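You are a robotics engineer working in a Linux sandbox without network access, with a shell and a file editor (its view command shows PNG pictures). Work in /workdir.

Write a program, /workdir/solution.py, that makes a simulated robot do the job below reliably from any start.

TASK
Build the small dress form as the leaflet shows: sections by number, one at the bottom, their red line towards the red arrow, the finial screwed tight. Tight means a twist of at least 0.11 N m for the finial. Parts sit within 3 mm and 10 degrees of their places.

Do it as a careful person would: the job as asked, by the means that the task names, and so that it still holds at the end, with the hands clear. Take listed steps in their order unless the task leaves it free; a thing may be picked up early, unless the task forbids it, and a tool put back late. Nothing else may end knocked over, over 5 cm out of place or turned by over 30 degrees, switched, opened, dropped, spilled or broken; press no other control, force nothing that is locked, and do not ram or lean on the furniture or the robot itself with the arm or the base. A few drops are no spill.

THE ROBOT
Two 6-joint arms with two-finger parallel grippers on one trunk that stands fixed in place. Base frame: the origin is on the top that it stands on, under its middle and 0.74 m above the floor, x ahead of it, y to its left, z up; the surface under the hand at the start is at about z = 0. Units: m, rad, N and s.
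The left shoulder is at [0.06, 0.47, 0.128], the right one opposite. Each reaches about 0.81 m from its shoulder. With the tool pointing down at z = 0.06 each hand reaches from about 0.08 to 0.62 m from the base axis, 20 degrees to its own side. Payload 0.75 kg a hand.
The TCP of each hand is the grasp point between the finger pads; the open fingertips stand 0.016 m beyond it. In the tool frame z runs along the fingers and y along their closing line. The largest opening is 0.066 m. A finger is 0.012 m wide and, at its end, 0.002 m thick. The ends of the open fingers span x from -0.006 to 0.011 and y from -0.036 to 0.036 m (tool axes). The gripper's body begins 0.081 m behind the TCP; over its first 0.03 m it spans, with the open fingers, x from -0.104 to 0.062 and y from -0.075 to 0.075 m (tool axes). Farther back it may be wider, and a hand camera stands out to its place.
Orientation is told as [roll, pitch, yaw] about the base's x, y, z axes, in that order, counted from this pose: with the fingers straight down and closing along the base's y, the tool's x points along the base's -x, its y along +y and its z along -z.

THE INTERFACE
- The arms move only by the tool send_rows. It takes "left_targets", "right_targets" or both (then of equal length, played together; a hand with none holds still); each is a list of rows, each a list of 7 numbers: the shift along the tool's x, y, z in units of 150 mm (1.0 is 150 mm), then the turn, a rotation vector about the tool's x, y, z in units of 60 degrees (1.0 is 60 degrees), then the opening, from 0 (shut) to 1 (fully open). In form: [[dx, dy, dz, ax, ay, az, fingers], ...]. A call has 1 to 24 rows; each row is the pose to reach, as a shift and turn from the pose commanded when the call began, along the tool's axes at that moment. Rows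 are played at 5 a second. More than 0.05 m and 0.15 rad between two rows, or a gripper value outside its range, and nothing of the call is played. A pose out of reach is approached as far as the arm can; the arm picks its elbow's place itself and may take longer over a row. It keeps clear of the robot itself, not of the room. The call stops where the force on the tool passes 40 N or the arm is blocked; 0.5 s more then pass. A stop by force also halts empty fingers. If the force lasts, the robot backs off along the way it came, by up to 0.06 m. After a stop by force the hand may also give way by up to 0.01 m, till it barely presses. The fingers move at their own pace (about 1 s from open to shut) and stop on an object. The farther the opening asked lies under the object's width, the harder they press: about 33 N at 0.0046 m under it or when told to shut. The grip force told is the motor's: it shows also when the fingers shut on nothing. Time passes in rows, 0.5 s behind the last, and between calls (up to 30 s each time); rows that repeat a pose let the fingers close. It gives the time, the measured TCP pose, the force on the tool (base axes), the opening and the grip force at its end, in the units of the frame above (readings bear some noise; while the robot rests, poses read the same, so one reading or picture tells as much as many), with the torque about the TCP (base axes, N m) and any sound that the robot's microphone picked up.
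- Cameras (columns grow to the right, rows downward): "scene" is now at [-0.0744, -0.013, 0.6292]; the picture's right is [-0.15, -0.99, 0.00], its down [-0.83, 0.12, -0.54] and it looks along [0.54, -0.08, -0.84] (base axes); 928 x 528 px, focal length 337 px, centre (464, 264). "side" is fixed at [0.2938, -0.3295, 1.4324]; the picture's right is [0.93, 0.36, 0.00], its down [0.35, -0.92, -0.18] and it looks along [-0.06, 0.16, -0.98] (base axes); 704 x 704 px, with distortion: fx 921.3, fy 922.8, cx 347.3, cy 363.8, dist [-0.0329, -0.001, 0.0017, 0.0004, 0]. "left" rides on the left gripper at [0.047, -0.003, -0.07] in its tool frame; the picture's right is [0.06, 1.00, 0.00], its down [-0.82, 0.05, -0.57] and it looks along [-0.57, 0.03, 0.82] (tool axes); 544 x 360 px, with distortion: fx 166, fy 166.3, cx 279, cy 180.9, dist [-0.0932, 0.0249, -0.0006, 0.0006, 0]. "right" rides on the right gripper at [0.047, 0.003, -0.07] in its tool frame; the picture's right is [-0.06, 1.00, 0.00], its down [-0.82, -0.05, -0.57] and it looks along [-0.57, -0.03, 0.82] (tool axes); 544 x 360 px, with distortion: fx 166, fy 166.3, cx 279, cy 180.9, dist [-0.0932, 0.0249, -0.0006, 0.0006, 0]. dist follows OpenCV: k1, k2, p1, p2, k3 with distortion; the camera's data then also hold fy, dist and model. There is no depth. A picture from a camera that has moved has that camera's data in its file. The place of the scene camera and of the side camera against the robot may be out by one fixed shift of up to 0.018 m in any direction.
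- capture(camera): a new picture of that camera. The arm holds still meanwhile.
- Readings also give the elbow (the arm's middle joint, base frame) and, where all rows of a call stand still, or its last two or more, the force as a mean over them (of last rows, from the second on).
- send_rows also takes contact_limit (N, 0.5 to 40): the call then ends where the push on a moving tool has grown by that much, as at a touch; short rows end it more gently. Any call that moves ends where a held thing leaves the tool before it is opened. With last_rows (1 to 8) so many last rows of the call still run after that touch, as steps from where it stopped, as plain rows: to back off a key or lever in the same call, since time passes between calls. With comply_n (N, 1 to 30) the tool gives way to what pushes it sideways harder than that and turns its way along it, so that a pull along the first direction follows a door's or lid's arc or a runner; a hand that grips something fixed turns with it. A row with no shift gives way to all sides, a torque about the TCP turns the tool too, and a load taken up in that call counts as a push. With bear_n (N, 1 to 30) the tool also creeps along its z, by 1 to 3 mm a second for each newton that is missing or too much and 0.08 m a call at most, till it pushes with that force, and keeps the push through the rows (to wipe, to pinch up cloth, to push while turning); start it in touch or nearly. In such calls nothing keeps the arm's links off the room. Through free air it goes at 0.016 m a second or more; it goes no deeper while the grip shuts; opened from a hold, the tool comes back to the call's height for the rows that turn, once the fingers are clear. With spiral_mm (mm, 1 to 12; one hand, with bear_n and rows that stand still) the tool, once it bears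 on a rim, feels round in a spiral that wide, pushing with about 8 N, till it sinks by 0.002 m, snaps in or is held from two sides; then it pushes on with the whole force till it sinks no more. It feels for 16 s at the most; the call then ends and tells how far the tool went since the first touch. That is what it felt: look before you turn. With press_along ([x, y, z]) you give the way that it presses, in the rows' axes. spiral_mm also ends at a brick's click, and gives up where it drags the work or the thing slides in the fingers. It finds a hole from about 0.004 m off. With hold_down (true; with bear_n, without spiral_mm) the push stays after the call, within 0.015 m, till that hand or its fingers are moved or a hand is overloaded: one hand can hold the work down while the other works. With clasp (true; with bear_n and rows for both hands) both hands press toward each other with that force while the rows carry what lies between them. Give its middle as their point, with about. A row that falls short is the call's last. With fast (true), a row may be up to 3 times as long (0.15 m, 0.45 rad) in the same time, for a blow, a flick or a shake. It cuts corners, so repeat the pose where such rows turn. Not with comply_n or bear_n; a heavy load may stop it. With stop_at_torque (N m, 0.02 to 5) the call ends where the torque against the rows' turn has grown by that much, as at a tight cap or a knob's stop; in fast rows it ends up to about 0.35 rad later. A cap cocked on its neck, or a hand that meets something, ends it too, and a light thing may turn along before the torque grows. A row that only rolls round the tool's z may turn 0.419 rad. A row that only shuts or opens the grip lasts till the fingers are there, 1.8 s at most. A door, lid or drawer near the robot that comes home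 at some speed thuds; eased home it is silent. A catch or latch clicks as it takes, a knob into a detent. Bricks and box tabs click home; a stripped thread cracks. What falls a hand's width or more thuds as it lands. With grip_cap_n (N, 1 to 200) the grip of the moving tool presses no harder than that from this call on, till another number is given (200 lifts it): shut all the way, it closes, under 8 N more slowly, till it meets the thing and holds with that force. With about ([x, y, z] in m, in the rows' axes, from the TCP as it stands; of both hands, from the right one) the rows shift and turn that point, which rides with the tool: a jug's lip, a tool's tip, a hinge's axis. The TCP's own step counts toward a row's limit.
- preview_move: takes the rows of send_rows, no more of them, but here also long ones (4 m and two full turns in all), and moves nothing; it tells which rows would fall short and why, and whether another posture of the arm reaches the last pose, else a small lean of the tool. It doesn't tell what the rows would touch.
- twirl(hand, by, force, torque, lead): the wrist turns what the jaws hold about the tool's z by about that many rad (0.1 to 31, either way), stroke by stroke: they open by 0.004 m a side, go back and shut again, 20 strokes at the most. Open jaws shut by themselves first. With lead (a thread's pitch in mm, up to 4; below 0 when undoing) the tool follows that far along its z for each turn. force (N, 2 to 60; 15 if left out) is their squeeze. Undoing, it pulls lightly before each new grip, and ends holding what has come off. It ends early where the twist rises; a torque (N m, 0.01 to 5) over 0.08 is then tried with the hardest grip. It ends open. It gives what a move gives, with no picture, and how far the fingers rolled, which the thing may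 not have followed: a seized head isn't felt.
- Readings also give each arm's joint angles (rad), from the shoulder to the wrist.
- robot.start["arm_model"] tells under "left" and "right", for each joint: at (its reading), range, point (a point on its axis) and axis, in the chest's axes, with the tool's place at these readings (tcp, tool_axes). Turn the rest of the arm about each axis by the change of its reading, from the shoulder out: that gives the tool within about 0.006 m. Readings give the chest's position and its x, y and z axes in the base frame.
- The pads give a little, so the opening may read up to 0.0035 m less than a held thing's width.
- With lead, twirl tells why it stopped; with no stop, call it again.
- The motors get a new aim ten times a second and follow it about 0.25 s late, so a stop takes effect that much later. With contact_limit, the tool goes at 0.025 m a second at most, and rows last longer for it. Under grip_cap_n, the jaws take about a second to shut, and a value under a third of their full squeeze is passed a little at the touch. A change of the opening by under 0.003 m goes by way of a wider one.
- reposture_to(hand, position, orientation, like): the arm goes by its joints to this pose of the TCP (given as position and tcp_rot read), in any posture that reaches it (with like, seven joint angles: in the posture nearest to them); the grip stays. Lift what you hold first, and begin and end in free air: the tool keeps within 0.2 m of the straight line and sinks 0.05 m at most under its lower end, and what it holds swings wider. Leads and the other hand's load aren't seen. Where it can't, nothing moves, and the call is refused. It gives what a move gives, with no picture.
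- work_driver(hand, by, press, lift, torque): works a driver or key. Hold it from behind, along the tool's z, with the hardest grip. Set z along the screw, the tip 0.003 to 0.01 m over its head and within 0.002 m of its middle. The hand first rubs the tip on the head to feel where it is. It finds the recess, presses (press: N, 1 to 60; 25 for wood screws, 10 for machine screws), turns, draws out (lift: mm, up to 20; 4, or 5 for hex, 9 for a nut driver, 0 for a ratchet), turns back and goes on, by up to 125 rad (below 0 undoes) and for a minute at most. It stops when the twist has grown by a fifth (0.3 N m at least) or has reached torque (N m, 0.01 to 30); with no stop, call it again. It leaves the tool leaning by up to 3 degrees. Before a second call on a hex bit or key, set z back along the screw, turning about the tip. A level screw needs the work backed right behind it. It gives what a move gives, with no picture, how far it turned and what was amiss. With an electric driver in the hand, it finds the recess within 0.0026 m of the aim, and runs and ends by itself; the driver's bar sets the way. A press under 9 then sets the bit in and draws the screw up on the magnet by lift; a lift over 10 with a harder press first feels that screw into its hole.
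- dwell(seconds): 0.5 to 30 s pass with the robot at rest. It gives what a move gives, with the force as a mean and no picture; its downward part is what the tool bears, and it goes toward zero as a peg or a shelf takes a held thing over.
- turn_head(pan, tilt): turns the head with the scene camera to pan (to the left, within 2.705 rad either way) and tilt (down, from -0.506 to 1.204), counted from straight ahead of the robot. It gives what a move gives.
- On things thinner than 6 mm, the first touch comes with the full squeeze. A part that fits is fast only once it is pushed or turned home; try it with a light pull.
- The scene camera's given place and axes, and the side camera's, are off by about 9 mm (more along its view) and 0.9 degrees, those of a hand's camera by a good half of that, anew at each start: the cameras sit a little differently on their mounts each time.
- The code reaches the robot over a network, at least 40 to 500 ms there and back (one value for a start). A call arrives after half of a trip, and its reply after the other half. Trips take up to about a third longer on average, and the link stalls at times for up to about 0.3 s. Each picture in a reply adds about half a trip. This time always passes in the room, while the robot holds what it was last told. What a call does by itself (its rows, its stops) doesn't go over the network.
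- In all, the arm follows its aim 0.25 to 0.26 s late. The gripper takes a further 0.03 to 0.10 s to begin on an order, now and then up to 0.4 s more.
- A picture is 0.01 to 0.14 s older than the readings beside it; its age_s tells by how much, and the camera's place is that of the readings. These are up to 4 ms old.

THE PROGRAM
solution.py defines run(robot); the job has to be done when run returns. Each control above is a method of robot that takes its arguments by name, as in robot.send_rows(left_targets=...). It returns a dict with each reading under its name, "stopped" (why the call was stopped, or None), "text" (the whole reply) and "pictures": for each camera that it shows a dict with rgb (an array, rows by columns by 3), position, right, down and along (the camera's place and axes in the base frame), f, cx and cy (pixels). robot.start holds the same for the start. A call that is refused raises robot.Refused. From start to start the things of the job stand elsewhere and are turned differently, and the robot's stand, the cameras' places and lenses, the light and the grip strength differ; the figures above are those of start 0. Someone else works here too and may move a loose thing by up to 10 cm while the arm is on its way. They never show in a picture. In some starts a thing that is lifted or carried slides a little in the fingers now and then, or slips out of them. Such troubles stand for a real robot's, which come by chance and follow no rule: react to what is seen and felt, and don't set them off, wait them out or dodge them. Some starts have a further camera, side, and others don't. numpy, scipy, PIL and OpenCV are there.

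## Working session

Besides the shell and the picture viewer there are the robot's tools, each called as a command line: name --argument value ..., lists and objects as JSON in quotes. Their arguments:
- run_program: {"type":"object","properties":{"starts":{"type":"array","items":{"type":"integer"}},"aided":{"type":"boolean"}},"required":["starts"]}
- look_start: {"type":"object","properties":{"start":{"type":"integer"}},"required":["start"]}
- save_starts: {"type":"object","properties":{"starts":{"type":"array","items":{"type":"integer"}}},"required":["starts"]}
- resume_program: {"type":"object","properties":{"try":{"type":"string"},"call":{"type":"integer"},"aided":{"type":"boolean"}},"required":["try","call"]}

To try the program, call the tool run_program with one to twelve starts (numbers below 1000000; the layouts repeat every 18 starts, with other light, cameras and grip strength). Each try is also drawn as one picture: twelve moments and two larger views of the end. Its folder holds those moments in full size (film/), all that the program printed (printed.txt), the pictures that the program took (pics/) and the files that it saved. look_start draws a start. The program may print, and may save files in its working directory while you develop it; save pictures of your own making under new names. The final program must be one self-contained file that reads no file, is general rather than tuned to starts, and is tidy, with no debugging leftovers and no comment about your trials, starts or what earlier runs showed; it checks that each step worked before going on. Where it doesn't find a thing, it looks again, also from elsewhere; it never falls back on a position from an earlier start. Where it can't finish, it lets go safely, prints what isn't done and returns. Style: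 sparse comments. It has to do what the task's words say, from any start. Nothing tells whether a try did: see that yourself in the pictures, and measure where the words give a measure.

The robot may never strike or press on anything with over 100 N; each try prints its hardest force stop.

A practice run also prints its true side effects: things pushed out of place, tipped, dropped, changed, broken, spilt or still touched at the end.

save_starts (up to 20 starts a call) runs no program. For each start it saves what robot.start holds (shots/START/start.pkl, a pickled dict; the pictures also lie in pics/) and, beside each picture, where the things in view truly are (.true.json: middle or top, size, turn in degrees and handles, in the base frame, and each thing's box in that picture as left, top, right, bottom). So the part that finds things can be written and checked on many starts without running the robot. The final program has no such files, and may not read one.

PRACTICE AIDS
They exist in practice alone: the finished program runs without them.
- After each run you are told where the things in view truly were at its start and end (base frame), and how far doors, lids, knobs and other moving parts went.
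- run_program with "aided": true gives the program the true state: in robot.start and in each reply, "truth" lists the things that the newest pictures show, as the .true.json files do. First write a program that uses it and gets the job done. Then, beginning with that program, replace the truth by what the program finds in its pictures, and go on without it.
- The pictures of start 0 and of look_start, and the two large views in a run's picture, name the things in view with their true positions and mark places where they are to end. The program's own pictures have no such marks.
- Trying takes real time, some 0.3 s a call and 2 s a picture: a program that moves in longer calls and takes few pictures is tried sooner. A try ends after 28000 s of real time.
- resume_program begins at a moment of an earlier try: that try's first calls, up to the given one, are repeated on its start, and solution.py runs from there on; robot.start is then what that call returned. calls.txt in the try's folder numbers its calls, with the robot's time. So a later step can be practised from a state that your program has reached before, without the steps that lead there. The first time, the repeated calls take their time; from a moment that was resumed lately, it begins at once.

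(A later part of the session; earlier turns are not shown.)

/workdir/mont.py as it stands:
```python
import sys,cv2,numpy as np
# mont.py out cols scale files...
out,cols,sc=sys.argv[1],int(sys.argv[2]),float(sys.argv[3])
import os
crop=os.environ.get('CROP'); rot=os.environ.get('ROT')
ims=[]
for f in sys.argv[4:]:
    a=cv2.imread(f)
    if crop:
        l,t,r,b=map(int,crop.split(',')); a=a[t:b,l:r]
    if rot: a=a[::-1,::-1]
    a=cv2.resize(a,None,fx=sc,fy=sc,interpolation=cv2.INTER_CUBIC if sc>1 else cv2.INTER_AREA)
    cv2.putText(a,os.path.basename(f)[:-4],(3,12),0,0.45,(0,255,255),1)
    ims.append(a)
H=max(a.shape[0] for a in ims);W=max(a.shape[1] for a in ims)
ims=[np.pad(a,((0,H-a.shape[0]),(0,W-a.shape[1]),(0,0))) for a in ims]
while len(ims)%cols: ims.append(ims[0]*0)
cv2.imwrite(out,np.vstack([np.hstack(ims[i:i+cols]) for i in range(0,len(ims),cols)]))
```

View /workdir/v/a.png

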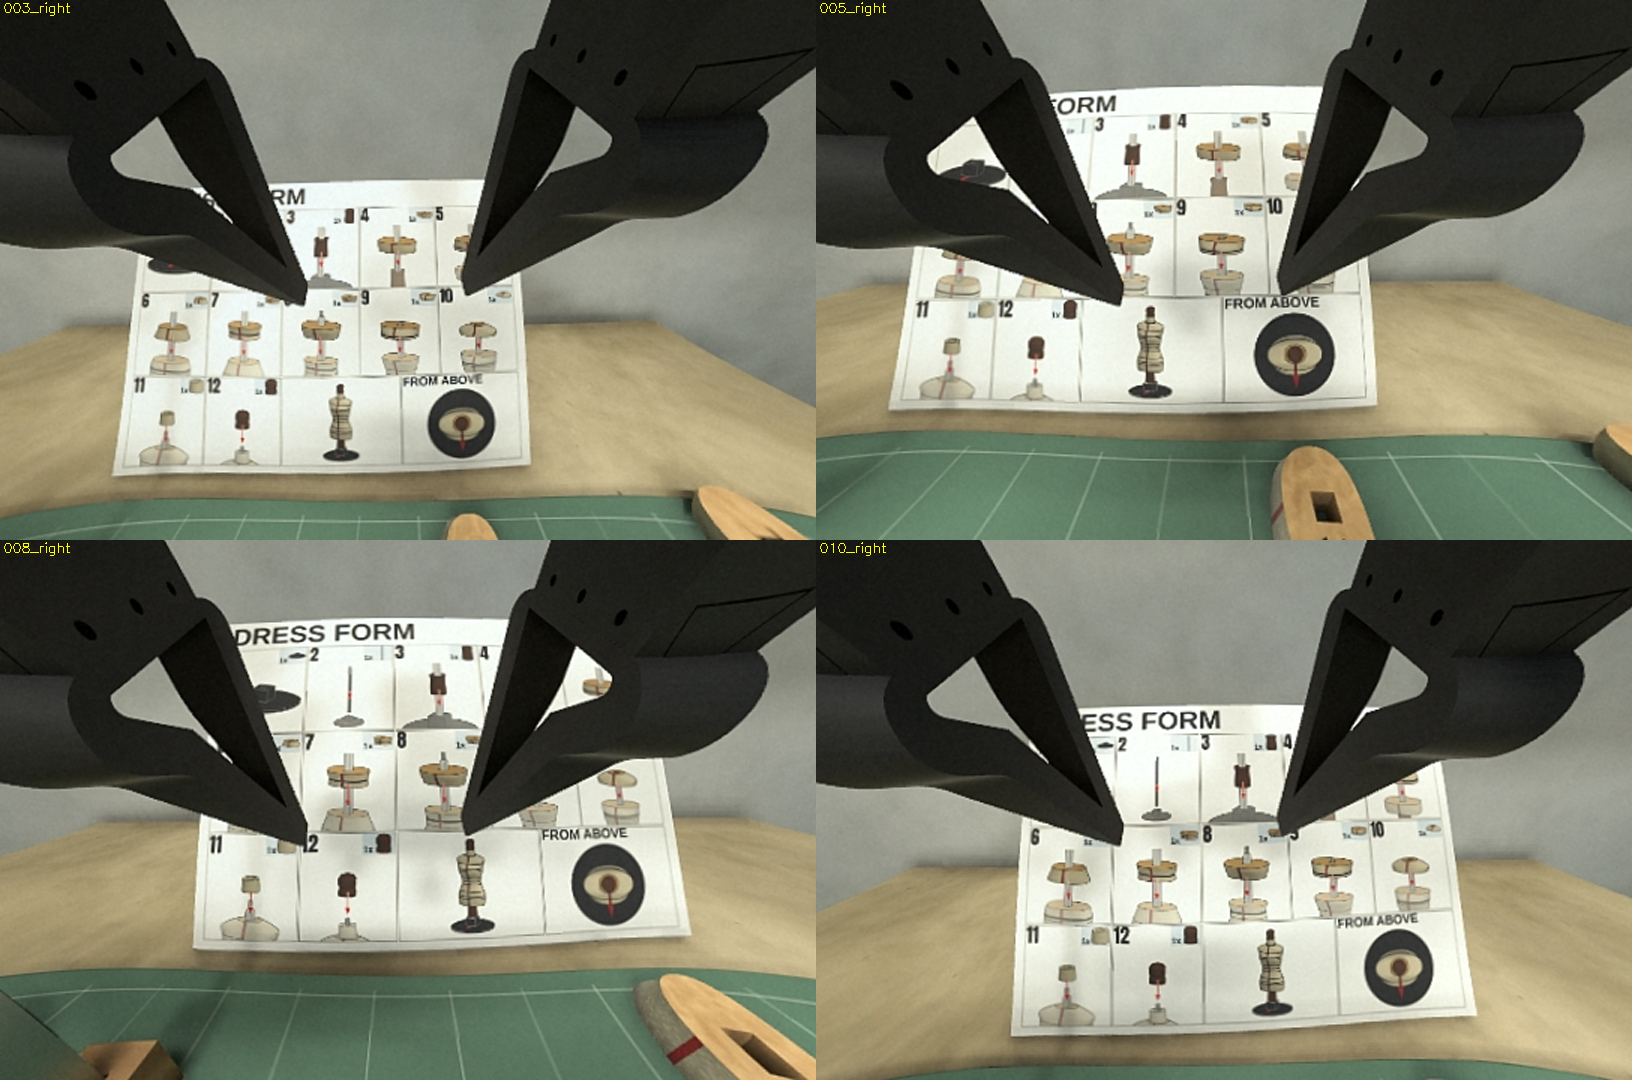

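View /workdir/v/b.png

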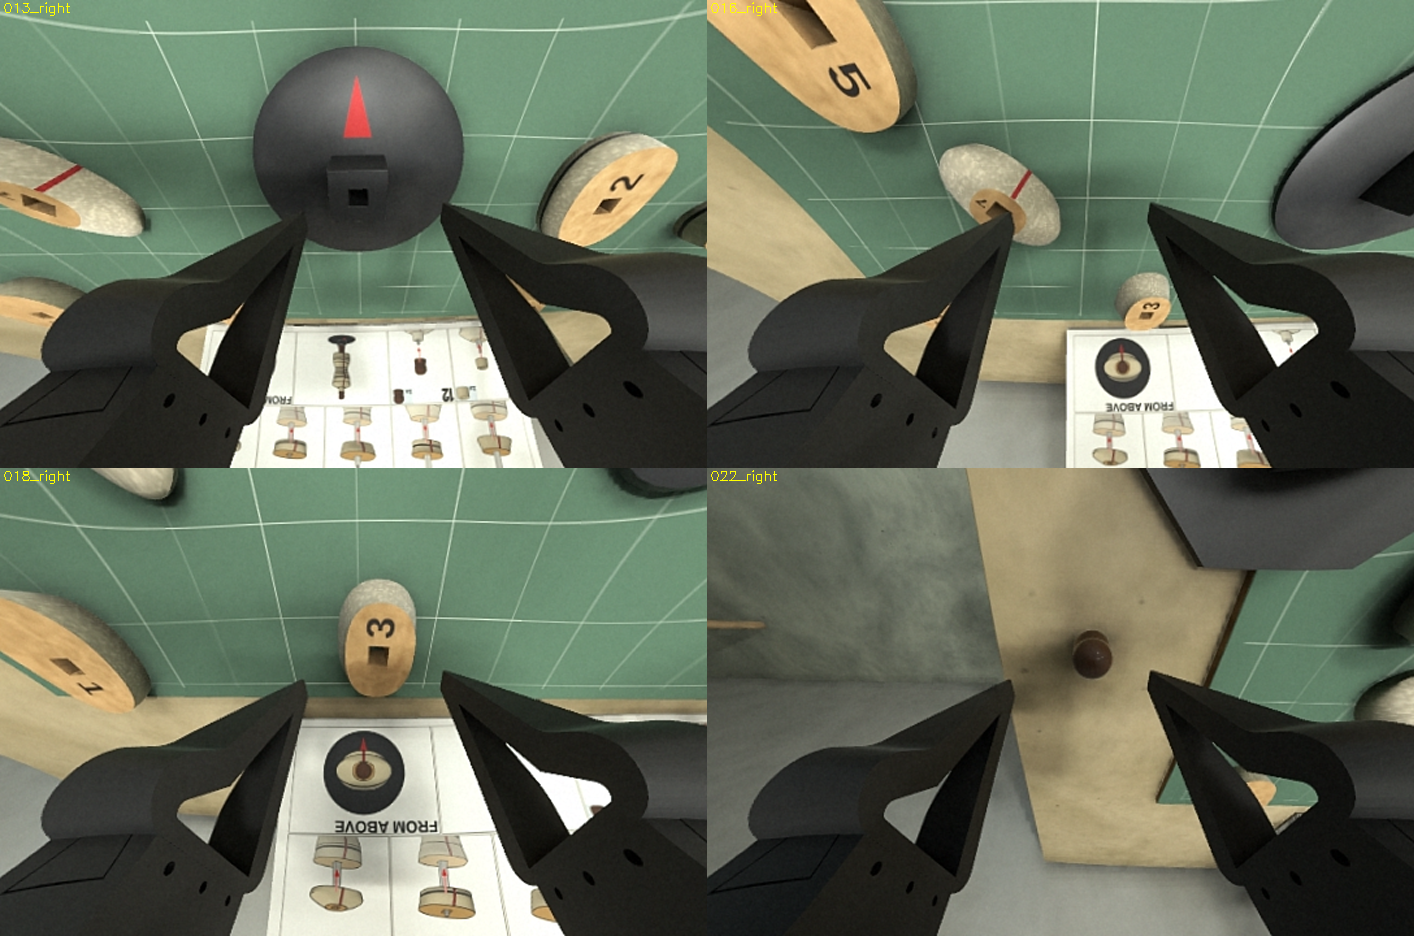

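View /workdir/v/c.png

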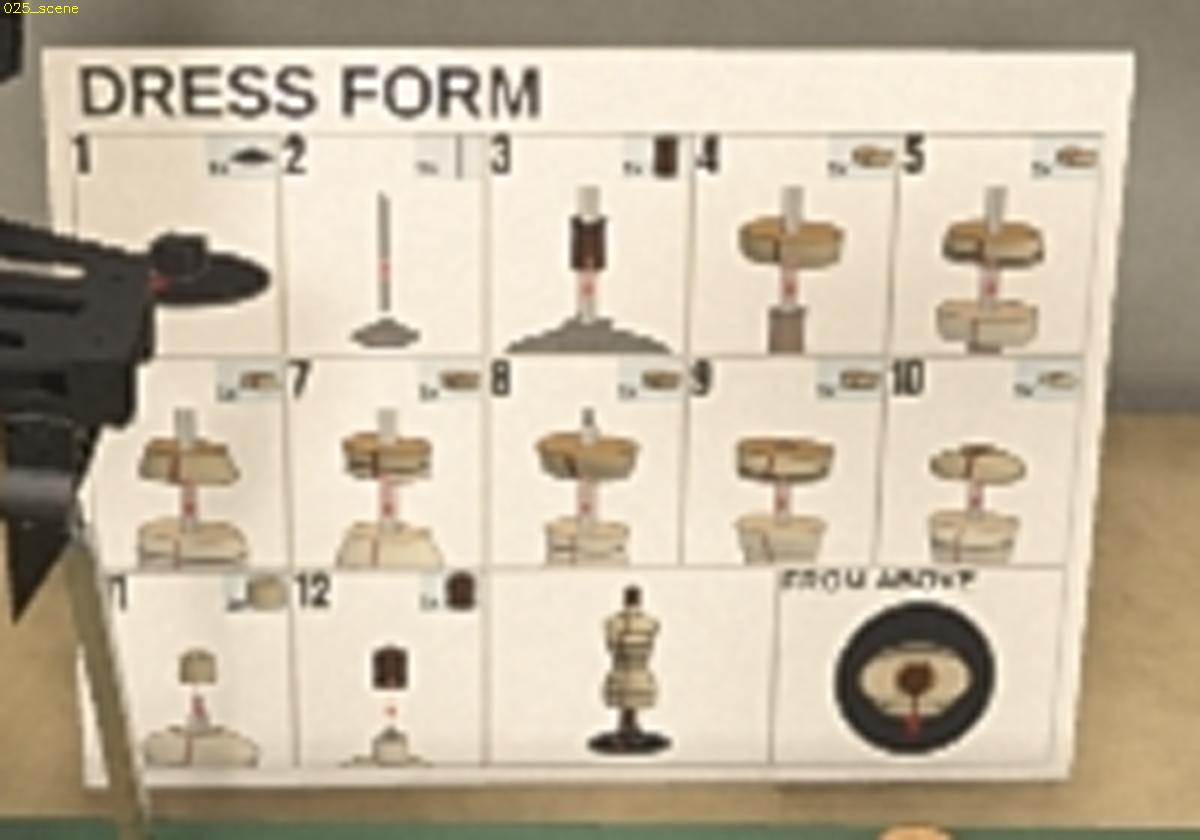

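```bash
cd /workdir
cat > solution.py <<'EOF'
import numpy as np, pickle, time
from scipy.spatial.transform import Rotation as Rot
R0=np.diag([-1.,1,-1])
def rpy(r): return Rot.from_euler('xyz',r).as_matrix()@R0
def run(robot):
    s=robot.start
    log=[]
    cmd={h:(np.array(s[h+'_position']),rpy(s[h+'_tcp_rot'])) for h in('left','right')}
    last=[s]
    def move(h,p,R,g=1,**kw):
        p0,Rr=cmd[h]
        d=Rr.T@(np.array(p)-p0); a=Rot.from_matrix(Rr.T@R).as_rotvec()
        n=int(max(np.linalg.norm(d)/0.04,np.linalg.norm(a)/0.14))+1
        rows=[list(d*(i+1)/n/0.15)+list(a*(i+1)/n/np.radians(60))+[g] for i in range(n)]
        rows+=rows[-1:]
        r=robot.send_rows(**{h+'_targets':[[float(x) for x in w] for w in rows]},**kw)
        cmd[h]=(np.array(p),R); last[0]=r
        print(h,p,r[h+'_position'],r[h+'_tcp_rot'],r[h+'_force'],r[h+'_joint angles'],r['stopped'])
        return r
    def cap(c):
        r=robot.capture(camera=c); log.append((c,r['pictures'][c],last[0],dict(cmd),r.get('truth')))
    D=np.radians
    def O(yaw,tilt=0): return rpy([0,-D(tilt),D(yaw)])
    cap('right')
    move('right',[0.3,-0.4,0.25],O(0));cap('right')
    move('left',[0.3,0.4,0.25],O(0));cap('left')
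    robot.turn_head(pan=0,tilt=1.05);cap('scene')
    move('right',[0.3,-0.3,0.12],O(60));cap('right')
    move('right',[0.3,-0.3,0.12],O(60),0.5);cap('right')
    move('right',[0.3,-0.3,0.12],O(60),0);cap('right')
    move('right',[0.35,-0.2,0.15],O(0));cap('right')
    move('right',[0.35,-0.2,0.15],O(-90));cap('right')
    move('right',[0.35,-0.2,0.15],O(89));cap('right')
    move('right',[0.35,-0.2,0.15],O(179));cap('right')
    move('right',[0.282,0,0.15],O(90));cap('right')
    move('right',[0.282,0.035,0.065],O(90));cap('right')
    move('right',[0.282,0,0.29],O(90));cap('right')
    move('right',[0.282,0,0.29],O(90,30));cap('right')
    move('right',[0.282,-0.02,0.12],O(90,55));cap('right')
    move('right',[0.282,-0.25,0.2],O(90,0));cap('right')
    move('left',[0.402,0.3,0.28],O(-90));cap('left')
    move('left',[0.402,0.16,0.28],O(-90));cap('left')
    move('left',[0.402,0.135,0.225],O(-90));cap('left')
    move('left',[0.402,0.16,0.28],O(-90,55));cap('left')
    move('left',[0.402,0.13,0.25],O(-90,60));cap('left');cap('scene')
    move('left',[0.402,0.25,0.25],O(-90,60))
    move('left',[0.402,0.22,0.12],O(-90,45));cap('left')
    move('left',[0.3,0.3,0.15],O(-90,0));cap('left')
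    move('left',[0.258,0.25,0.06],O(-90,0));cap('left')
    move('left',[0.292,0.159,0.06],O(-56,0));cap('left')
    move('right',[0.455,-0.17,0.15],O(60,0))
    move('right',[0.465,-0.155,0.075],O(60,0));cap('right')
    move('right',[0.503,-0.324,0.10],O(0,0));cap('right')
    move('right',[0.513,-0.324,0.05],O(0,0));cap('right')
    move('right',[0.503,-0.324,0.05],O(90,0));cap('right')
    move('right',[0.503,-0.324,0.05],O(-89,0));cap('right')
    pickle.dump(log,open('log.pkl','wb'))
EOF
```

```text
(no output)
```

run_program --starts '[2]' --aided true

```text
start 2: the program ran to its end; ended at 76 s after 64 calls; force stops 1, the hardest at 50 N; side effects: dress form board is still touched; picture: runs/004_start2/film.png
truly, at the start (base frame, m): wooden spacer middle [0.455, -0.17, 0.029], turned -73.0 degrees; thigh section middle [0.325, -0.284, 0.02], turned 101.0 degrees; hip section middle [0.292, 0.159, 0.02], turned -56.0 degrees; belly section middle [0.344, -0.133, 0.02], turned -60.0 degrees; waist section middle [0.323, 0.303, 0.02], turned -1.0 degrees; rib section middle [0.225, -0.3, 0.02], turned 14.0 degrees; bust section middle [0.166, 0.272, 0.016], turned -179.0 degrees; shoulder section middle [0.201, -0.134, 0.02], turned 168.0 degrees; neck piece middle [0.258, 0.273, 0.018], turned -90.0 degrees; square pole middle [0.402, 0.16, 0.133], turned -90.0 degrees; finial middle [0.503, -0.324, 0.013], turned 88.0 degrees; form foot middle [0.282, 0.0, 0.026], turned -90.0 degrees; dress form kit board middle [0.332, 0.0, 0.022], turned -90.0 degrees; dress form leaflet middle [0.6, 0.028, 0.133], turned -86.0 degrees
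truly, at the end (base frame, m): wooden spacer middle [0.517, -0.232, 0.015], turned -109.0 degrees; thigh section middle [0.321, -0.285, 0.02], turned 100.0 degrees; hip section middle [0.29, 0.158, 0.02], turned -56.0 degrees; belly section middle [0.341, -0.134, 0.02], turned -60.0 degrees; waist section middle [0.322, 0.301, 0.02], turned -1.0 degrees; rib section middle [0.22, -0.3, 0.02], turned 13.0 degrees; bust section middle [0.165, 0.272, 0.016], turned -179.0 degrees; shoulder section middle [0.197, -0.134, 0.02], turned 168.0 degrees; neck piece middle [0.257, 0.272, 0.018], turned -90.0 degrees; square pole middle [0.4, 0.158, 0.133], turned -90.0 degrees; finial middle [0.509, -0.478, 0.014], turned -89.0 degrees; form foot middle [0.279, -0.001, 0.026], turned -90.0 degrees; dress form kit board middle [0.329, -0.001, 0.022], turned -90.0 degrees; dress form leaflet middle [0.6, 0.028, 0.133], turned -86.0 degrees
3] None
left [0.402, 0.3, 0.28] [0.401, 0.3025, 0.2805] [-0.002, -0.007, -1.562] [-8.6, 4.1, -8.8] [0.454, 0.087, 0.0, 1.288, 0.007, 1.766, -1.108] None
left [0.402, 0.16, 0.28] [0.4021, 0.1616, 0.2795] [-0.002, -0.005, -1.571] [-11.4, 11.6, -9.7] [0.731, 0.428, 0.0, 0.794, 0.005, 1.92, -0.838] None
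left [0.402, 0.135, 0.225] [0.4034, 0.1363, 0.2287] [0.002, -0.009, -1.569] [1.9, -0.5, 4.6] [0.77, 0.443, 0.0, 0.944, 0.005, 1.747, -0.801] None
left [0.402, 0.16, 0.28] [0.4028, 0.1596, 0.2731] [-0.024, -0.953, -1.555] [11.6, -4.2, 2.2] [0.405, 0.059, 0.0, 1.628, 0.949, 1.185, -1.421] None
left [0.402, 0.13, 0.25] [0.4014, 0.1324, 0.2545] [0.018, -1.049, -1.588] [1.7, -0.2, 4.0] [0.45, 0.089, 0.0, 1.707, 1.094, 1.068, -1.56] None
left [0.402, 0.25, 0.25] [0.4047, 0.2509, 0.2472] [-0.021, -1.052, -1.552] [8.8, -2.7, 0.2] [0.131, 0.0, 0.0, 1.847, 1.093, 1.326, -1.742] None
left [0.402, 0.22, 0.12] [0.4033, 0.2197, 0.126] [0.01, -0.801, -1.576] [0.6, 0.4, 4.5] [0.304, 0.136, 0.0, 1.967, 0.949, 0.997, -1.798] None
left [0.3, 0.3, 0.15] [0.3029, 0.2982, 0.1469] [-0.003, -0.007, -1.567] [8.6, -5.3, -0.7] [0.611, -0.162, 0.0, 2.028, 0.007, 1.276, -0.958] None
left [0.258, 0.25, 0.06] [0.2594, 0.2485, 0.063] [0.005, -0.009, -1.569] [0.7, -0.5, 4.2] [0.836, -0.042, 0.0, 2.204, 0.002, 0.969, -0.735] None
left [0.292, 0.159, 0.06] [0.2924, 0.1609, 0.0596] [0.002, -0.001, -0.979] [-4.7, 7.2, -1.0] [0.927, 0.227, 0.0, 1.859, -0.002, 1.056, -0.052] None
right [0.455, -0.17, 0.15] [0.4503, -0.1628, 0.0854] [0.009, -0.002, 1.054] [-10.1, -7.8, -1.9] [0.663, 0.539, 0.0, 1.265, 0.009, 1.339, -0.393] None
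right [0.465, -0.155, 0.075] [0.464, -0.1467, 0.0238] [0.007, -0.01, 1.07] [-7.8, -7.7, 21.3] [0.67, 0.675, 0.0, 1.241, 0.01, 1.22, -0.403] None
right [0.503, -0.324, 0.1] [0.5006, -0.3124, 0.025] [0.005, 0.023, 0.003] [11.4, 3.8, -3.7] [0.339, 0.529, 0.0, 1.499, 0.014, 1.134, 0.328] None
right [0.513, -0.324, 0.05] [0.5071, -0.3111, 0.0173] [0.012, -0.002, -0.047] [-3.2, -1.2, 1.8] [0.337, 0.546, 0.0, 1.499, 0.012, 1.093, 0.379] stopped in row 3 (right hand): the force on the tool passed its limit at 50 N (the readings are from after the stop); the commanded pose is now the measured one
right [0.503, -0.324, 0.05] [0.5021, -0.2915, 0.0232] [-0.03, -0.04, 1.508] [16.0, 13.0, -0.3] [0.374, 0.52, 0.0, 1.522, 0.026, 1.056, -1.147] None
right [0.503, -0.324, 0.05] [0.5038, -0.3245, 0.0183] [0.014, 0.005, -1.59] [6.1, -2.8, 1.7] [0.316, 0.515, 0.0, 1.546, 0.002, 1.065, 1.906] None
```

```bash
cd /workdir; ls runs/004*/ runs/004*/pics | tr '\n' ' '
```

```text
runs/004_start2/: calls.txt film film.png log.pkl pics printed.txt solution.py  runs/004_start2/pics: 000_left.json 000_left.png 000_right.json 000_right.png 000_scene.json 000_scene.png 000_side.json 000_side.png 001_right.json 001_right.png 003_right.json 003_right.png 005_left.json 005_left.png 008_scene.json 008_scene.png 010_right.json 010_right.png 012_right.json 012_right.png 015_right.json 015_right.png 017_right.json 017_right.png 020_right.json 020_right.png 023_right.json 023_right.png 025_right.json 025_right.png 028_right.json 028_right.png 030_right.json 030_right.png 032_right.json 032_right.png 035_right.json 035_right.png 037_right.json 037_right.png 039_right.json 039_right.png 042_left.json 042_left.png 044_left.json 044_left.png 046_left.json 046_left.png 049_left.json 049_left.png 051_left.json 051_left.png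 052_scene.json 052_scene.png 055_left.json 055_left.png 058_left.json 058_left.png 060_left.json 060_left.png 062_left.json 062_left.png 066_right.json 066_right.png 068_right.json 068_right.png 071_right.json 071_right.png 073_right.json 073_right.png 076_right.json 076_right.png 
```

```bash
cd /workdir; head -16 runs/004_start2/printed.txt | cut -c1-220; P=runs/004_start2/pics; CROP=170,40,390,260 python3 mont.py v/a.png 3 2.4 $P/044_left.png $P/046_left.png $P/049_left.png $P/051_left.png $P/060_left.png $P/062_left.png
```

```text
right [0.3, -0.4, 0.25] [0.2976, -0.4012, 0.2479] [0.01, 0.007, -0.002] [7.0, 2.6, 2.9] [0.272, -0.363, 0.0, 1.874, 0.012, 1.635, 0.276] None
left [0.3, 0.4, 0.25] [0.2996, 0.3999, 0.2494] [-0.002, 0.003, -0.002] [7.8, -2.6, 5.2] [0.283, -0.358, 0.0, 1.864, 0.003, 1.639, 0.279] None
right [0.3, -0.3, 0.12] [0.2994, -0.2988, 0.1231] [0.004, -0.011, 1.04] [0.3, 0.8, 4.4] [0.614, -0.15, 0.0, 2.1, 0.009, 1.185, -0.429] None
right [0.3, -0.3, 0.12] [0.2994, -0.2987, 0.1219] [0.004, -0.012, 1.047] [0.7, 1.4, 3.7] [0.614, -0.15, 0.0, 2.103, 0.009, 1.18, -0.436] None
right [0.3, -0.3, 0.12] [0.2993, -0.2988, 0.1216] [0.004, -0.012, 1.047] [1.9, 0.7, 3.3] [0.614, -0.15, 0.0, 2.103, 0.009, 1.178, -0.436] None
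right [0.35, -0.2, 0.15] [0.3484, -0.2005, 0.1499] [0.009, 0.0, 0.002] [-6.0, -6.0, -3.1] [0.747, 0.141, 0.0, 1.655, 0.007, 1.34, 0.742] None
right [0.35, -0.2, 0.15] [0.349, -0.1999, 0.1505] [-0.004, 0.007, -1.565] [-0.5, -1.2, 1.8] [0.747, 0.145, 0.0, 1.648, 0.009, 1.347, 2.311] None
right [0.35, -0.2, 0.15] [0.3491, -0.1994, 0.1503] [0.004, -0.009, 1.553] [-0.7, -0.5, 0.4] [0.749, 0.145, 0.0, 1.648, 0.009, 1.346, -0.808] None
right [0.35, -0.2, 0.15] [0.3495, -0.2011, 0.1503] [-0.002, -0.002, 3.117] [-0.1, -0.5, 0.8] [0.747, 0.147, 0.0, 1.648, 0.002, 1.347, -2.372] None
right [0.282, 0, 0.15] [0.282, -0.0015, 0.1524] [-0.003, -0.004, 1.575] [-5.3, -10.7, -3.0] [1.129, 0.595, 0.0, 0.944, -0.002, 1.597, -0.447] None
right [0.282, 0.035, 0.065] [0.2837, 0.0334, 0.0665] [-0.002, 0.004, 1.572] [-6.2, -13.8, -0.4] [1.154, 0.778, 0.0, 0.904, -0.003, 1.461, -0.419] None
right [0.282, 0, 0.29] [0.2825, 0.0088, 0.2265] [-0.005, -0.005, 1.571] [-3.5, -8.2, -2.4] [1.136, 0.819, 0.0, 0.281, -0.003, 2.037, -0.436] None
right [0.282, 0, 0.29] [0.2828, 0.0095, 0.2152] [0.012, -0.504, 1.569] [8.2, 13.9, 3.8] [1.04, 0.297, 0.0, 1.299, 0.284, 1.124, -0.6] None
right [0.282, -0.02, 0.12] [0.2817, -0.0079, 0.0607] [-0.017, -0.965, 1.585] [-0.4, 1.2, 3.2] [0.934, 0.356, 0.0, 2.009, 1.723, 0.511, -2.152] None
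right [0.282, -0.25, 0.2] [0.2777, -0.2428, 0.1287] [0.014, 0.004, 1.572] [0.7, 0.1, -5.5] [0.803, -0.08, 0.0, 2.002, 0.007, 1.232, -0.773] None
left [0.402, 0.3, 0.28] [0.401, 0.3025, 0.2805] [-0.002, -0.007, -1.562] [-8.6, 4.1, -8.8] [0.454, 0.087, 0.0, 1.288, 0.007, 1.766, -1.108] None
```

View /workdir/v/a.png

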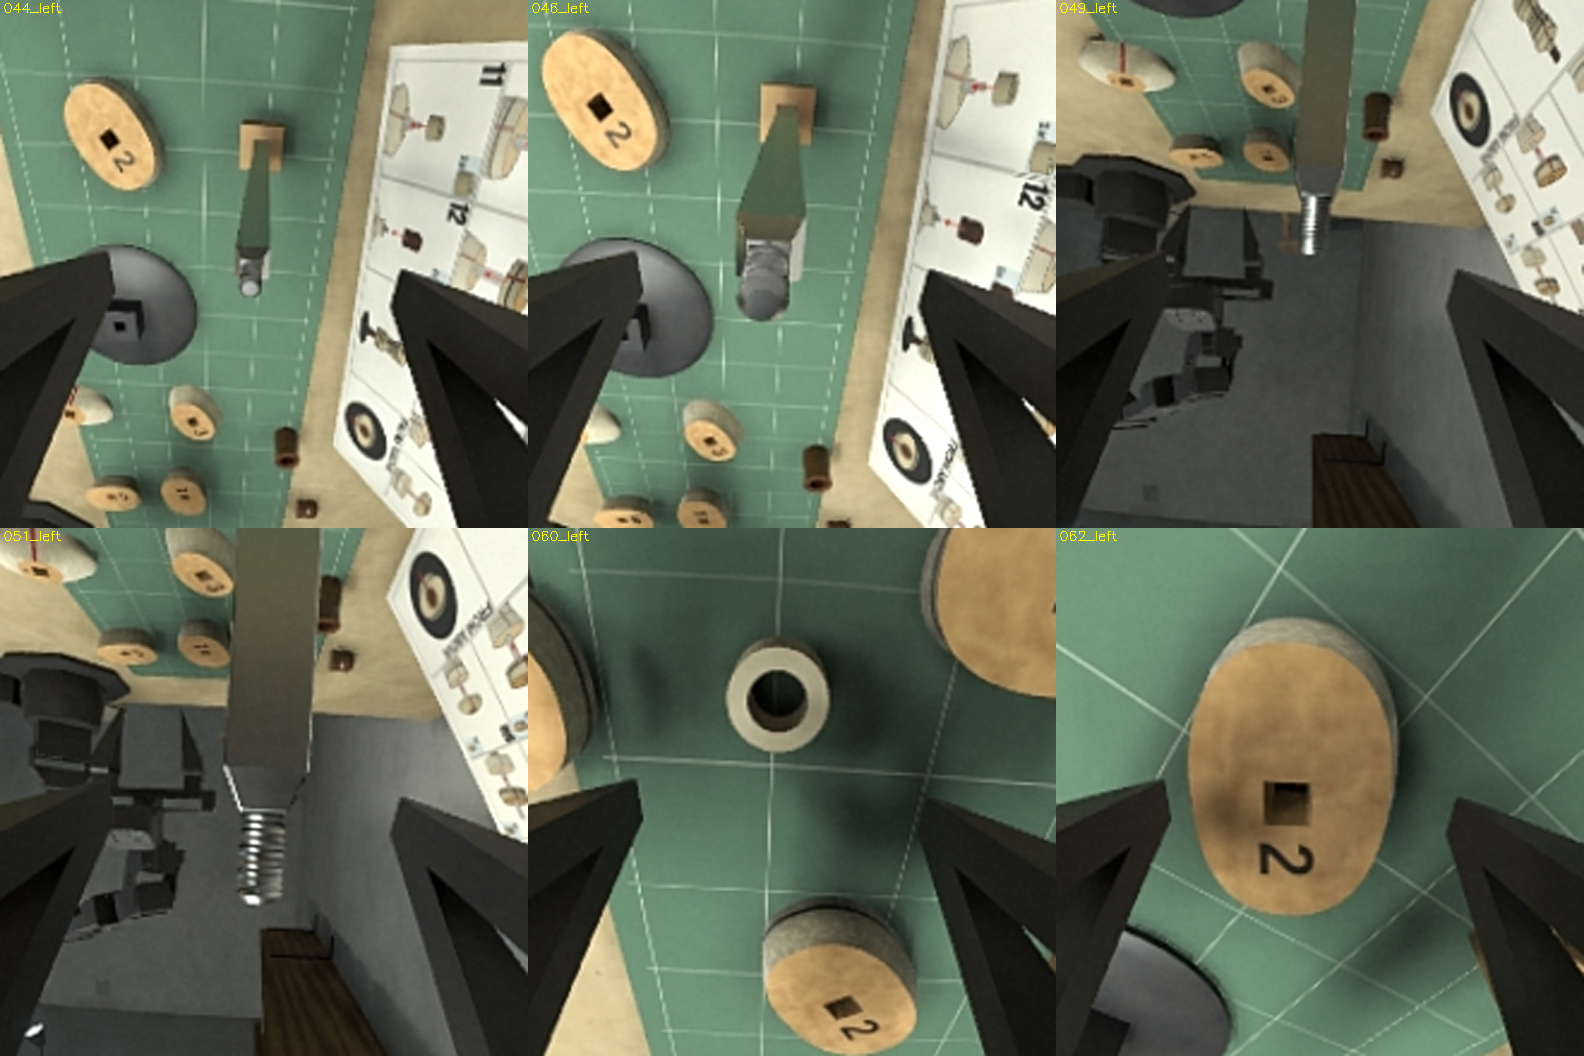

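```bash
cd /workdir; cat > geo.py <<'EOF'
import numpy as np, cv2, pickle
from scipy.spatial.transform import Rotation as Rot
R0=np.diag([-1.,1,-1])
def rpy(r): return Rot.from_euler('xyz',r).as_matrix()@R0
class Cam:
    def __init__(s,p):
        s.rgb=p.get('rgb'); s.p=np.array(p['position'],float)
        R=np.array([p['right'],p['down'],p['along']],float).T
        u,_,v=np.linalg.svd(R); s.R=u@v
        s.f=np.array([p['f'],p.get('fy',p['f'])]); s.c=np.array([p['cx'],p['cy']]); s.k=np.array(p.get('dist',[0]*5),float)
    def proj(s,P):
        q=(np.asarray(P)-s.p)@s.R
        z=np.maximum(q[...,2],1e-4); x,y=q[...,0]/z,q[...,1]/z
        r=np.minimum(x*x+y*y,6); k1,k2,p1,p2,k3=s.k
        g=1+r*(k1+r*(k2+r*k3))
        return np.stack([x*g+2*p1*x*y+p2*(r+2*x*x),y*g+p1*(r+2*y*y)+2*p2*x*y],-1)*s.f+s.c
    def rect(s,x0,x1,y0,y1,z,res):
        X,Y=np.meshgrid(np.arange(x1,x0,-res),np.arange(y1,y0,-res),indexing='ij')
        uv=s.proj(np.stack([X,Y,X*0+z],-1)).astype(np.float32)
        return cv2.remap(s.rgb,np.clip(uv[...,0],-9,9999),np.clip(uv[...,1],-9,9999),cv2.INTER_CUBIC)
def save(n,a): cv2.imwrite(n,np.ascontiguousarray(a[...,::-1]) if a.ndim==3 else a)
EOF
python3 -c "
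from geo import *
L=pickle.load(open('runs/004_start2/log.pkl','rb'))
ims=[Cam(L[i][1]).rect(0.15,0.52,-0.48,0.48,0.009,0.0007) for i in (3,4,24)]
save('v/a.png',np.vstack(ims))
"
```

```text
(no output)
```

View /workdir/v/a.png

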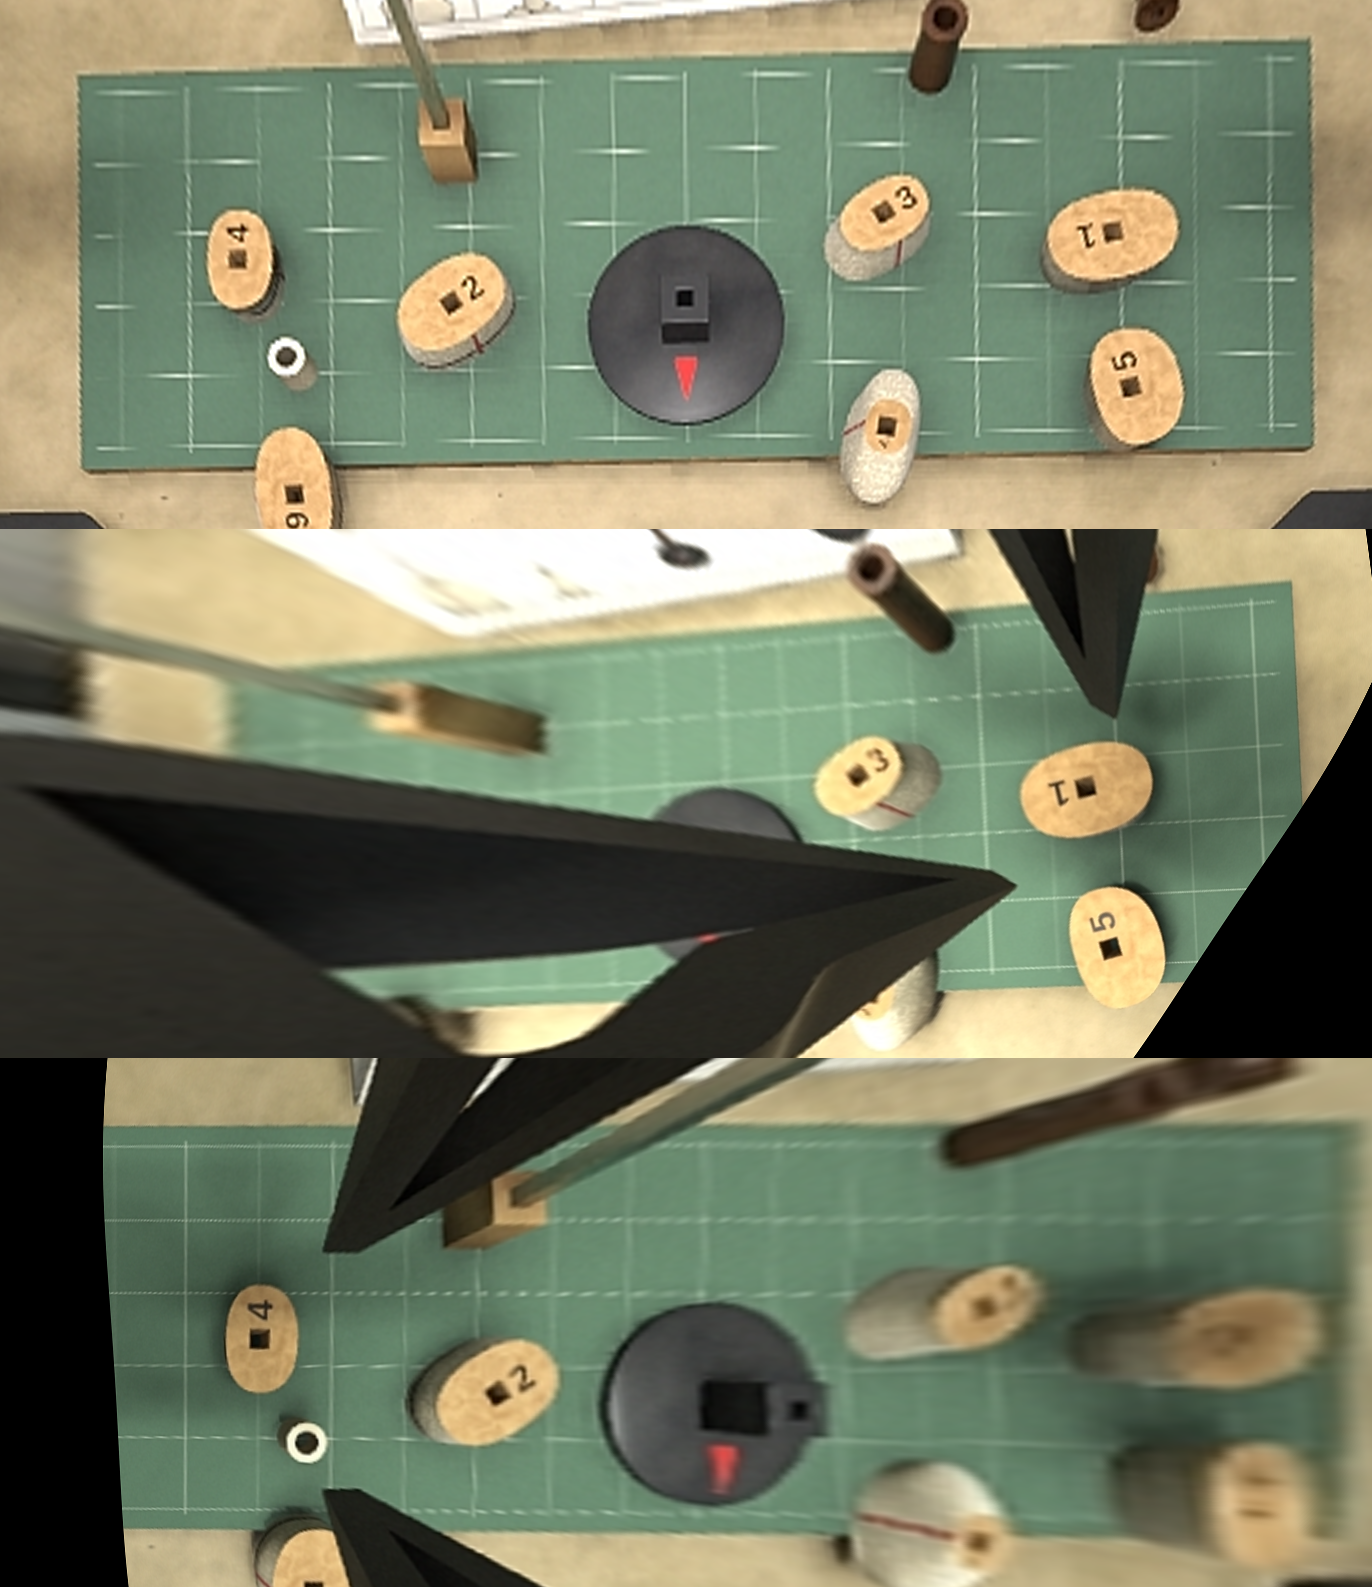

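```bash
cd /workdir; cat >> geo.py <<'EOF'
import copy
MAT=0.009
def rays(s,uv):
    d=(np.asarray(uv,float)-s.c)/s.f; x,y=d[...,0].copy(),d[...,1].copy(); k1,k2,p1,p2,k3=s.k
    for _ in range(25):
        r=x*x+y*y; g=1+r*(k1+r*(k2+r*k3))
        x,y=.5*x+.5*(d[...,0]-2*p1*x*y-p2*(r+2*x*x))/g,.5*y+.5*(d[...,1]-p1*(r+2*y*y)-2*p2*x*y)/g
    return np.stack([x,y,np.ones_like(x)],-1)
Cam.rays=rays
def green(rgb):
    a=cv2.GaussianBlur(rgb.astype(np.float32),(0,0),1.0)
    r,g,b=a[...,0],a[...,1],a[...,2]
    return (g>1.16*r+2)&(g>0.98*b)&(g>25)
def ridge_points(cam):
    m=cv2.morphologyEx(green(cam.rgb).astype(np.uint8),cv2.MORPH_CLOSE,np.ones((5,5),np.uint8))
    m=cv2.erode(m,np.ones((7,7),np.uint8))
    a=np.log(cam.rgb.astype(np.float32).mean(2)+10)
    a=cv2.GaussianBlur(a,(0,0),1.1)
    gy,gx=np.gradient(a); xy,xx=np.gradient(gx); yy=np.gradient(gy,axis=0)
    lam=(xx+yy)/2-np.hypot((xx-yy)/2,xy)
    th=0.5*np.arctan2(2*xy,xx-yy)+np.pi/2
    nx,ny=np.cos(th),np.sin(th)
    t=-(gx*nx+gy*ny)/np.minimum(lam,-1e-6)*0.8
    ok=(m>0)&(lam<-0.008)&(np.abs(t*nx)<0.52)&(np.abs(t*ny)<0.52)
    ok[:3]=ok[-3:]=False; ok[:,:3]=ok[:,-3:]=False
    v,u=np.nonzero(ok)
    return np.c_[u+(t*nx)[ok],v+(t*ny)[ok]],np.c_[nx[ok],ny[ok]],-lam[ok]
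def on_plane(p,R,d,z):
    w=d@R.T
    return p+w*((z-p[2])/np.minimum(w[...,2],-1e-3))[...,None]
def grid_fit(cam,centre,wide=True):
    uv,n,st=ridge_points(cam)
    d=cam.rays(uv); dt=cam.rays(uv+n[:,::-1]*[1,-1]); dn=cam.rays(uv+n)
    p,R=cam.p.copy(),cam.R.copy()
    org=np.array([centre[0]+0.025,centre[1]])
    P=on_plane(p,R,d,MAT); T=on_plane(p,R,dt,MAT)-P
    ax=(np.abs(T[:,0])>np.abs(T[:,1])).astype(int)
    I=np.arange(len(ax))
    scale=np.abs((on_plane(p,R,dn,MAT)-P)[I,ax])+1e-5
    good=(np.abs(T[I,ax])<0.4*scale)&(scale<0.004)&(np.linalg.norm(P-p,axis=1)<max(0.5,1.5*p[2]))
    d,ax,scale,st,uv=d[good],ax[good],scale[good],st[good],uv[good]; I=np.arange(len(ax))
    if len(ax)<60: return None
    w0=np.minimum(st/0.02,1)
    def refine(p,R,sigs):
        for sg in sigs:
            w=d@R.T; lam=(MAT-p[2])/np.minimum(w[:,2],-1e-3); P=p+w*lam[:,None]
            r=((P[I,ax]-org[ax]+0.025)%0.05-0.025)/scale
            N=np.zeros((len(ax),3)); N[I,ax]=1; N[:,2]=-w[I,ax]/np.minimum(w[:,2],-1e-3)
            J=np.c_[N,np.cross(w*lam[:,None],N)]/scale[:,None]
            W=w0/(1+(r/sg)**2)**2
            H=J.T@(J*W[:,None]); x=-np.linalg.solve(H+np.diag([1e4]*3+[1e2]*3),J.T@(W*r))
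            p=p+x[:3]; R=Rot.from_rotvec(x[3:]).as_matrix()@R
        return (w0*(np.abs(r)<0.8)).sum()/w0.sum(),p,R,H,r
    starts=[(p,R)]
    if wide:
        near=np.argsort(np.linalg.norm(P[good]-p,axis=1))[:max(60,int(len(ax)*.7))]
        near=near[::max(1,len(near)//300)]
        g=np.radians(np.arange(-9,9.1,2.25))
        Rs=Rot.from_rotvec(np.stack(np.meshgrid(g,g,g),-1).reshape(-1,3)).as_matrix()@R
        w=np.einsum('kij,nj->kni',Rs,d[near]); a=ax[near]
        q=np.where(a==0,w[...,0],w[...,1])/np.maximum(-w[...,2],1e-3)
        C=[]
        for dz in np.arange(-0.016,0.0161,0.008):
            e=np.exp(2j*np.pi/0.05*(q*(p[2]+dz-MAT)+(p[:2]-org)[a]))*w0[near]
            s=np.stack([e[:,a==k].sum(1) for k in (0,1)],1)
            sc=np.abs(s).sum(1)
            for k in np.argsort(-sc)[:2]: C.append((sc[k],p+np.r_[-np.angle(s[k])/2/np.pi*0.05,dz],Rs[k]))
        starts=[c[1:] for c in sorted(C,key=lambda c:-c[0])[:4]]
    best=max((refine(a,b,[5,4,3,2,1.5,1,1,.7,.7]) for a,b in starts),key=lambda t:t[0])
    return best+(uv,ax)
EOF
cat > t1.py <<'EOF'
from geo import *
import time
np.set_printoptions(precision=1,suppress=True,linewidth=200)
L=pickle.load(open('runs/004_start2/log.pkl','rb'))
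out=[]
for i,(c,p,r,cmd,tr) in enumerate(L[:27]):
    cam=Cam(p); t=time.time(); f=grid_fit(cam,(0.332,0))
    if f is None: print(i,c,None); continue
    sc,P,R,H,res,uv,ax=f
    print(i,c,'%.2f'%sc,len(res),'rms %.2f'%np.sqrt(np.mean(res[np.abs(res)<1]**2)),'dp',(P-cam.p)*1e3,'dR',np.degrees(Rot.from_matrix(R@cam.R.T).as_rotvec()),'incam',cam.R.T@(P-cam.p)*1e3,np.degrees(Rot.from_matrix(cam.R.T@R).as_rotvec()),np.sqrt(np.diag(np.linalg.inv(H)))[:3]*1e3,'%.2fs'%(time.time()-t))
    out.append((c,sc,P,R,H,r,cam.p,cam.R))
pickle.dump(out,open('fit4.pkl','wb'))
EOF
python3 t1.py
```

```text
0 right 0.92 1963 rms 0.33 dp [-4.4  4.5  5.6] dR [ 1.3  0.8 -1.7] incam [ 4.2 -0.6 -7.3] [0.9 0.1 2.1] [0.6 0.3 0.2] 0.10s
1 right 0.94 1559 rms 0.30 dp [-6.1  7.6  4.4] dR [ 1.5 -0.7 -2.1] incam [ 7.2 -2.9 -7.3] [-0.6  0.1  2.6] [0.6 0.4 0.4] 0.08s
2 left 0.96 1636 rms 0.27 dp [ 4.4  1.6 -1.2] dR [0.6 0.3 0.3] incam [1.4 2.9 3.5] [0.3 0.7 0.1] [0.6 0.4 0.4] 0.08s
3 scene 0.99 2256 rms 0.25 dp [ -3.6 -12.4  -2.1] dR [ 1.4  0.2 -0.4] incam [12.4  4.1  0.1] [-0.2 -1.   1.1] [0.7 0.6 0.5] 0.09s
4 right 0.95 2196 rms 0.24 dp [-8.  -1.4  3.3] dR [ 2.   0.2 -2.8] incam [ 5.9 -2.6 -6. ] [-1.6 -0.5  3. ] [0.2 0.2 0.1] 0.07s
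5 right 0.98 1887 rms 0.23 dp [-8.  -1.7  3.3] dR [ 2.   0.2 -2.8] incam [ 5.8 -2.8 -6.1] [-1.6 -0.6  3. ] [0.2 0.2 0.1] 0.07s
6 right 0.97 1827 rms 0.21 dp [-7.9 -1.5  3.3] dR [ 2.   0.3 -2.8] incam [ 5.8 -2.7 -6. ] [-1.5 -0.6  3. ] [0.2 0.2 0.1] 0.07s
7 right 0.95 2844 rms 0.30 dp [-4.5  5.5  5.7] dR [ 1.6  0.5 -2.6] incam [ 5.3 -0.7 -7.4] [ 0.5 -0.2  3. ] [0.2 0.1 0.1] 0.08s
8 right 0.96 1695 rms 0.28 dp [7.7 4.3 5.3] dR [ 1.3  1.1 -2.5] incam [ 7.5 -0.8 -7.1] [ 1.3 -2.4  1.4] [0.3 0.2 0.1] 0.08s
9 right 0.90 1893 rms 0.38 dp [-6.6 -7.   3. ] dR [ 2.3  0.6 -2.5] incam [ 6.1 -4.4 -6.7] [-2.3 -0.9  2.5] [0.4 0.2 0.1] 0.07s
10 right 0.95 3443 rms 0.34 dp [ 5.  -7.7  3.5] dR [ 2.   1.  -2.5] incam [ 7.3 -2.5 -6.1] [-1.1 -3.   1. ] [0.2 0.1 0.1] 0.07s
11 right 0.91 1837 rms 0.29 dp [-4.7 -7.3  3.9] dR [ 1.8  1.3 -2.1] incam [ 4.2 -3.9 -7.6] [-1.8 -0.1  2.5] [0.3 0.2 0.2] 0.07s
12 right 0.82 1907 rms 0.30 dp [-4.7 -6.8  3.8] dR [ 1.7  1.3 -2.2] incam [ 4.3 -3.6 -7.2] [-1.7 -0.2  2.6] [0.1 0.1 0.1] 0.07s
13 right 0.97 1559 rms 0.30 dp [-3.3 -7.2  4.6] dR [ 1.8  1.2 -1.3] incam [ 2.8 -3.3 -8. ] [-1.7  0.3  1.9] [0.6 0.4 0.3] 0.08s
14 right 0.99 1211 rms 0.21 dp [-4.7 -7.8  1.6] dR [ 2.   1.9 -2.1] incam [ 4.4 -2.2 -7.9] [-2.  -1.   2.7] [0.6 0.4 0.3] 0.09s
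15 right 0.96 926 rms 0.22 dp [-1.9 -9.6 -1.4] dR [ 1.   1.9 -3.2] incam [ 1.5 -1.4 -9.7] [-1.1 -3.2  1.9] [0.2 0.1 0.1] 0.06s
16 right 0.93 1811 rms 0.32 dp [-5.9 -5.7  3.7] dR [ 1.9  0.9 -2.8] incam [ 5.6 -2.8 -6.5] [-1.9 -0.8  2.8] [0.3 0.2 0.2] 0.07s
17 left 0.90 1537 rms 0.28 dp [ 4.9 -3.  -2.7] dR [0.6 0.9 0.4] incam [4.7 1.1 4.1] [ 0.6 -0.4 -0.8] [1.1 0.8 0.5] 0.08s
18 left 0.91 1410 rms 0.31 dp [ 4.7  0.8 -2.5] dR [0.1 0.6 0.5] incam [ 4.8 -1.9  1.7] [ 0.1 -0.2 -0.8] [1.  0.7 0.5] 0.07s
19 left 0.92 1567 rms 0.31 dp [ 4.4  0.5 -2.1] dR [0.2 0.6 0.4] incam [ 4.4 -1.4  1.6] [ 0.2 -0.2 -0.7] [0.6 0.5 0.3] 0.08s
20 left 0.79 406 rms 0.33 dp [51.1  2.4 -7.3] dR [-1.1  0.5 -0.5] incam [51.5 -4.1 -0.8] [-1.1 -0.6 -0.6] [1.8 1.3 1.8] 0.06s
21 left 0.91 315 rms 0.23 dp [ 4.5 -6.1 -1.3] dR [ 0.1  0.9 -1. ] incam [ 4.4 -1.7  6.1] [ 0.2 -0.9 -1. ] [2.  1.7 1.8] 0.05s
22 scene 0.99 1997 rms 0.26 dp [ -3.8 -12.6  -2.5] dR [ 1.4  0.2 -0.4] incam [12.6  4.5  0.3] [-0.2 -1.   1.1] [0.8 0.7 0.6] 0.09s
23 left 0.89 1292 rms 0.30 dp [ 2.9 -4.4 -1. ] dR [-0.1  0.9 -0.9] incam [ 2.8 -0.2  4.6] [-0.1 -1.  -0.7] [0.2 0.2 0.2] 0.06s
24 left 0.90 2050 rms 0.26 dp [ 5.1 -2.4 -2.3] dR [0.6 0.8 0.2] incam [4.9 0.9 3.5] [ 0.6 -0.5 -0.7] [0.3 0.2 0.1] 0.07s
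25 left 0.89 1943 rms 0.25 dp [ 4.8 -0.9 -2. ] dR [ 0.5  0.6 -0. ] incam [ 4.7 -0.2  2.4] [ 0.5 -0.5 -0.3] [0.1 0.1 0.1] 0.07s
26 left 0.97 2527 rms 0.27 dp [ 5.3  0.8 -2.3] dR [0.3 0.2 0.1] incam [4.7 0.8 3.4] [ 0.4  0.1 -0.1] [0.1 0.1 0. ] 0.07s
```

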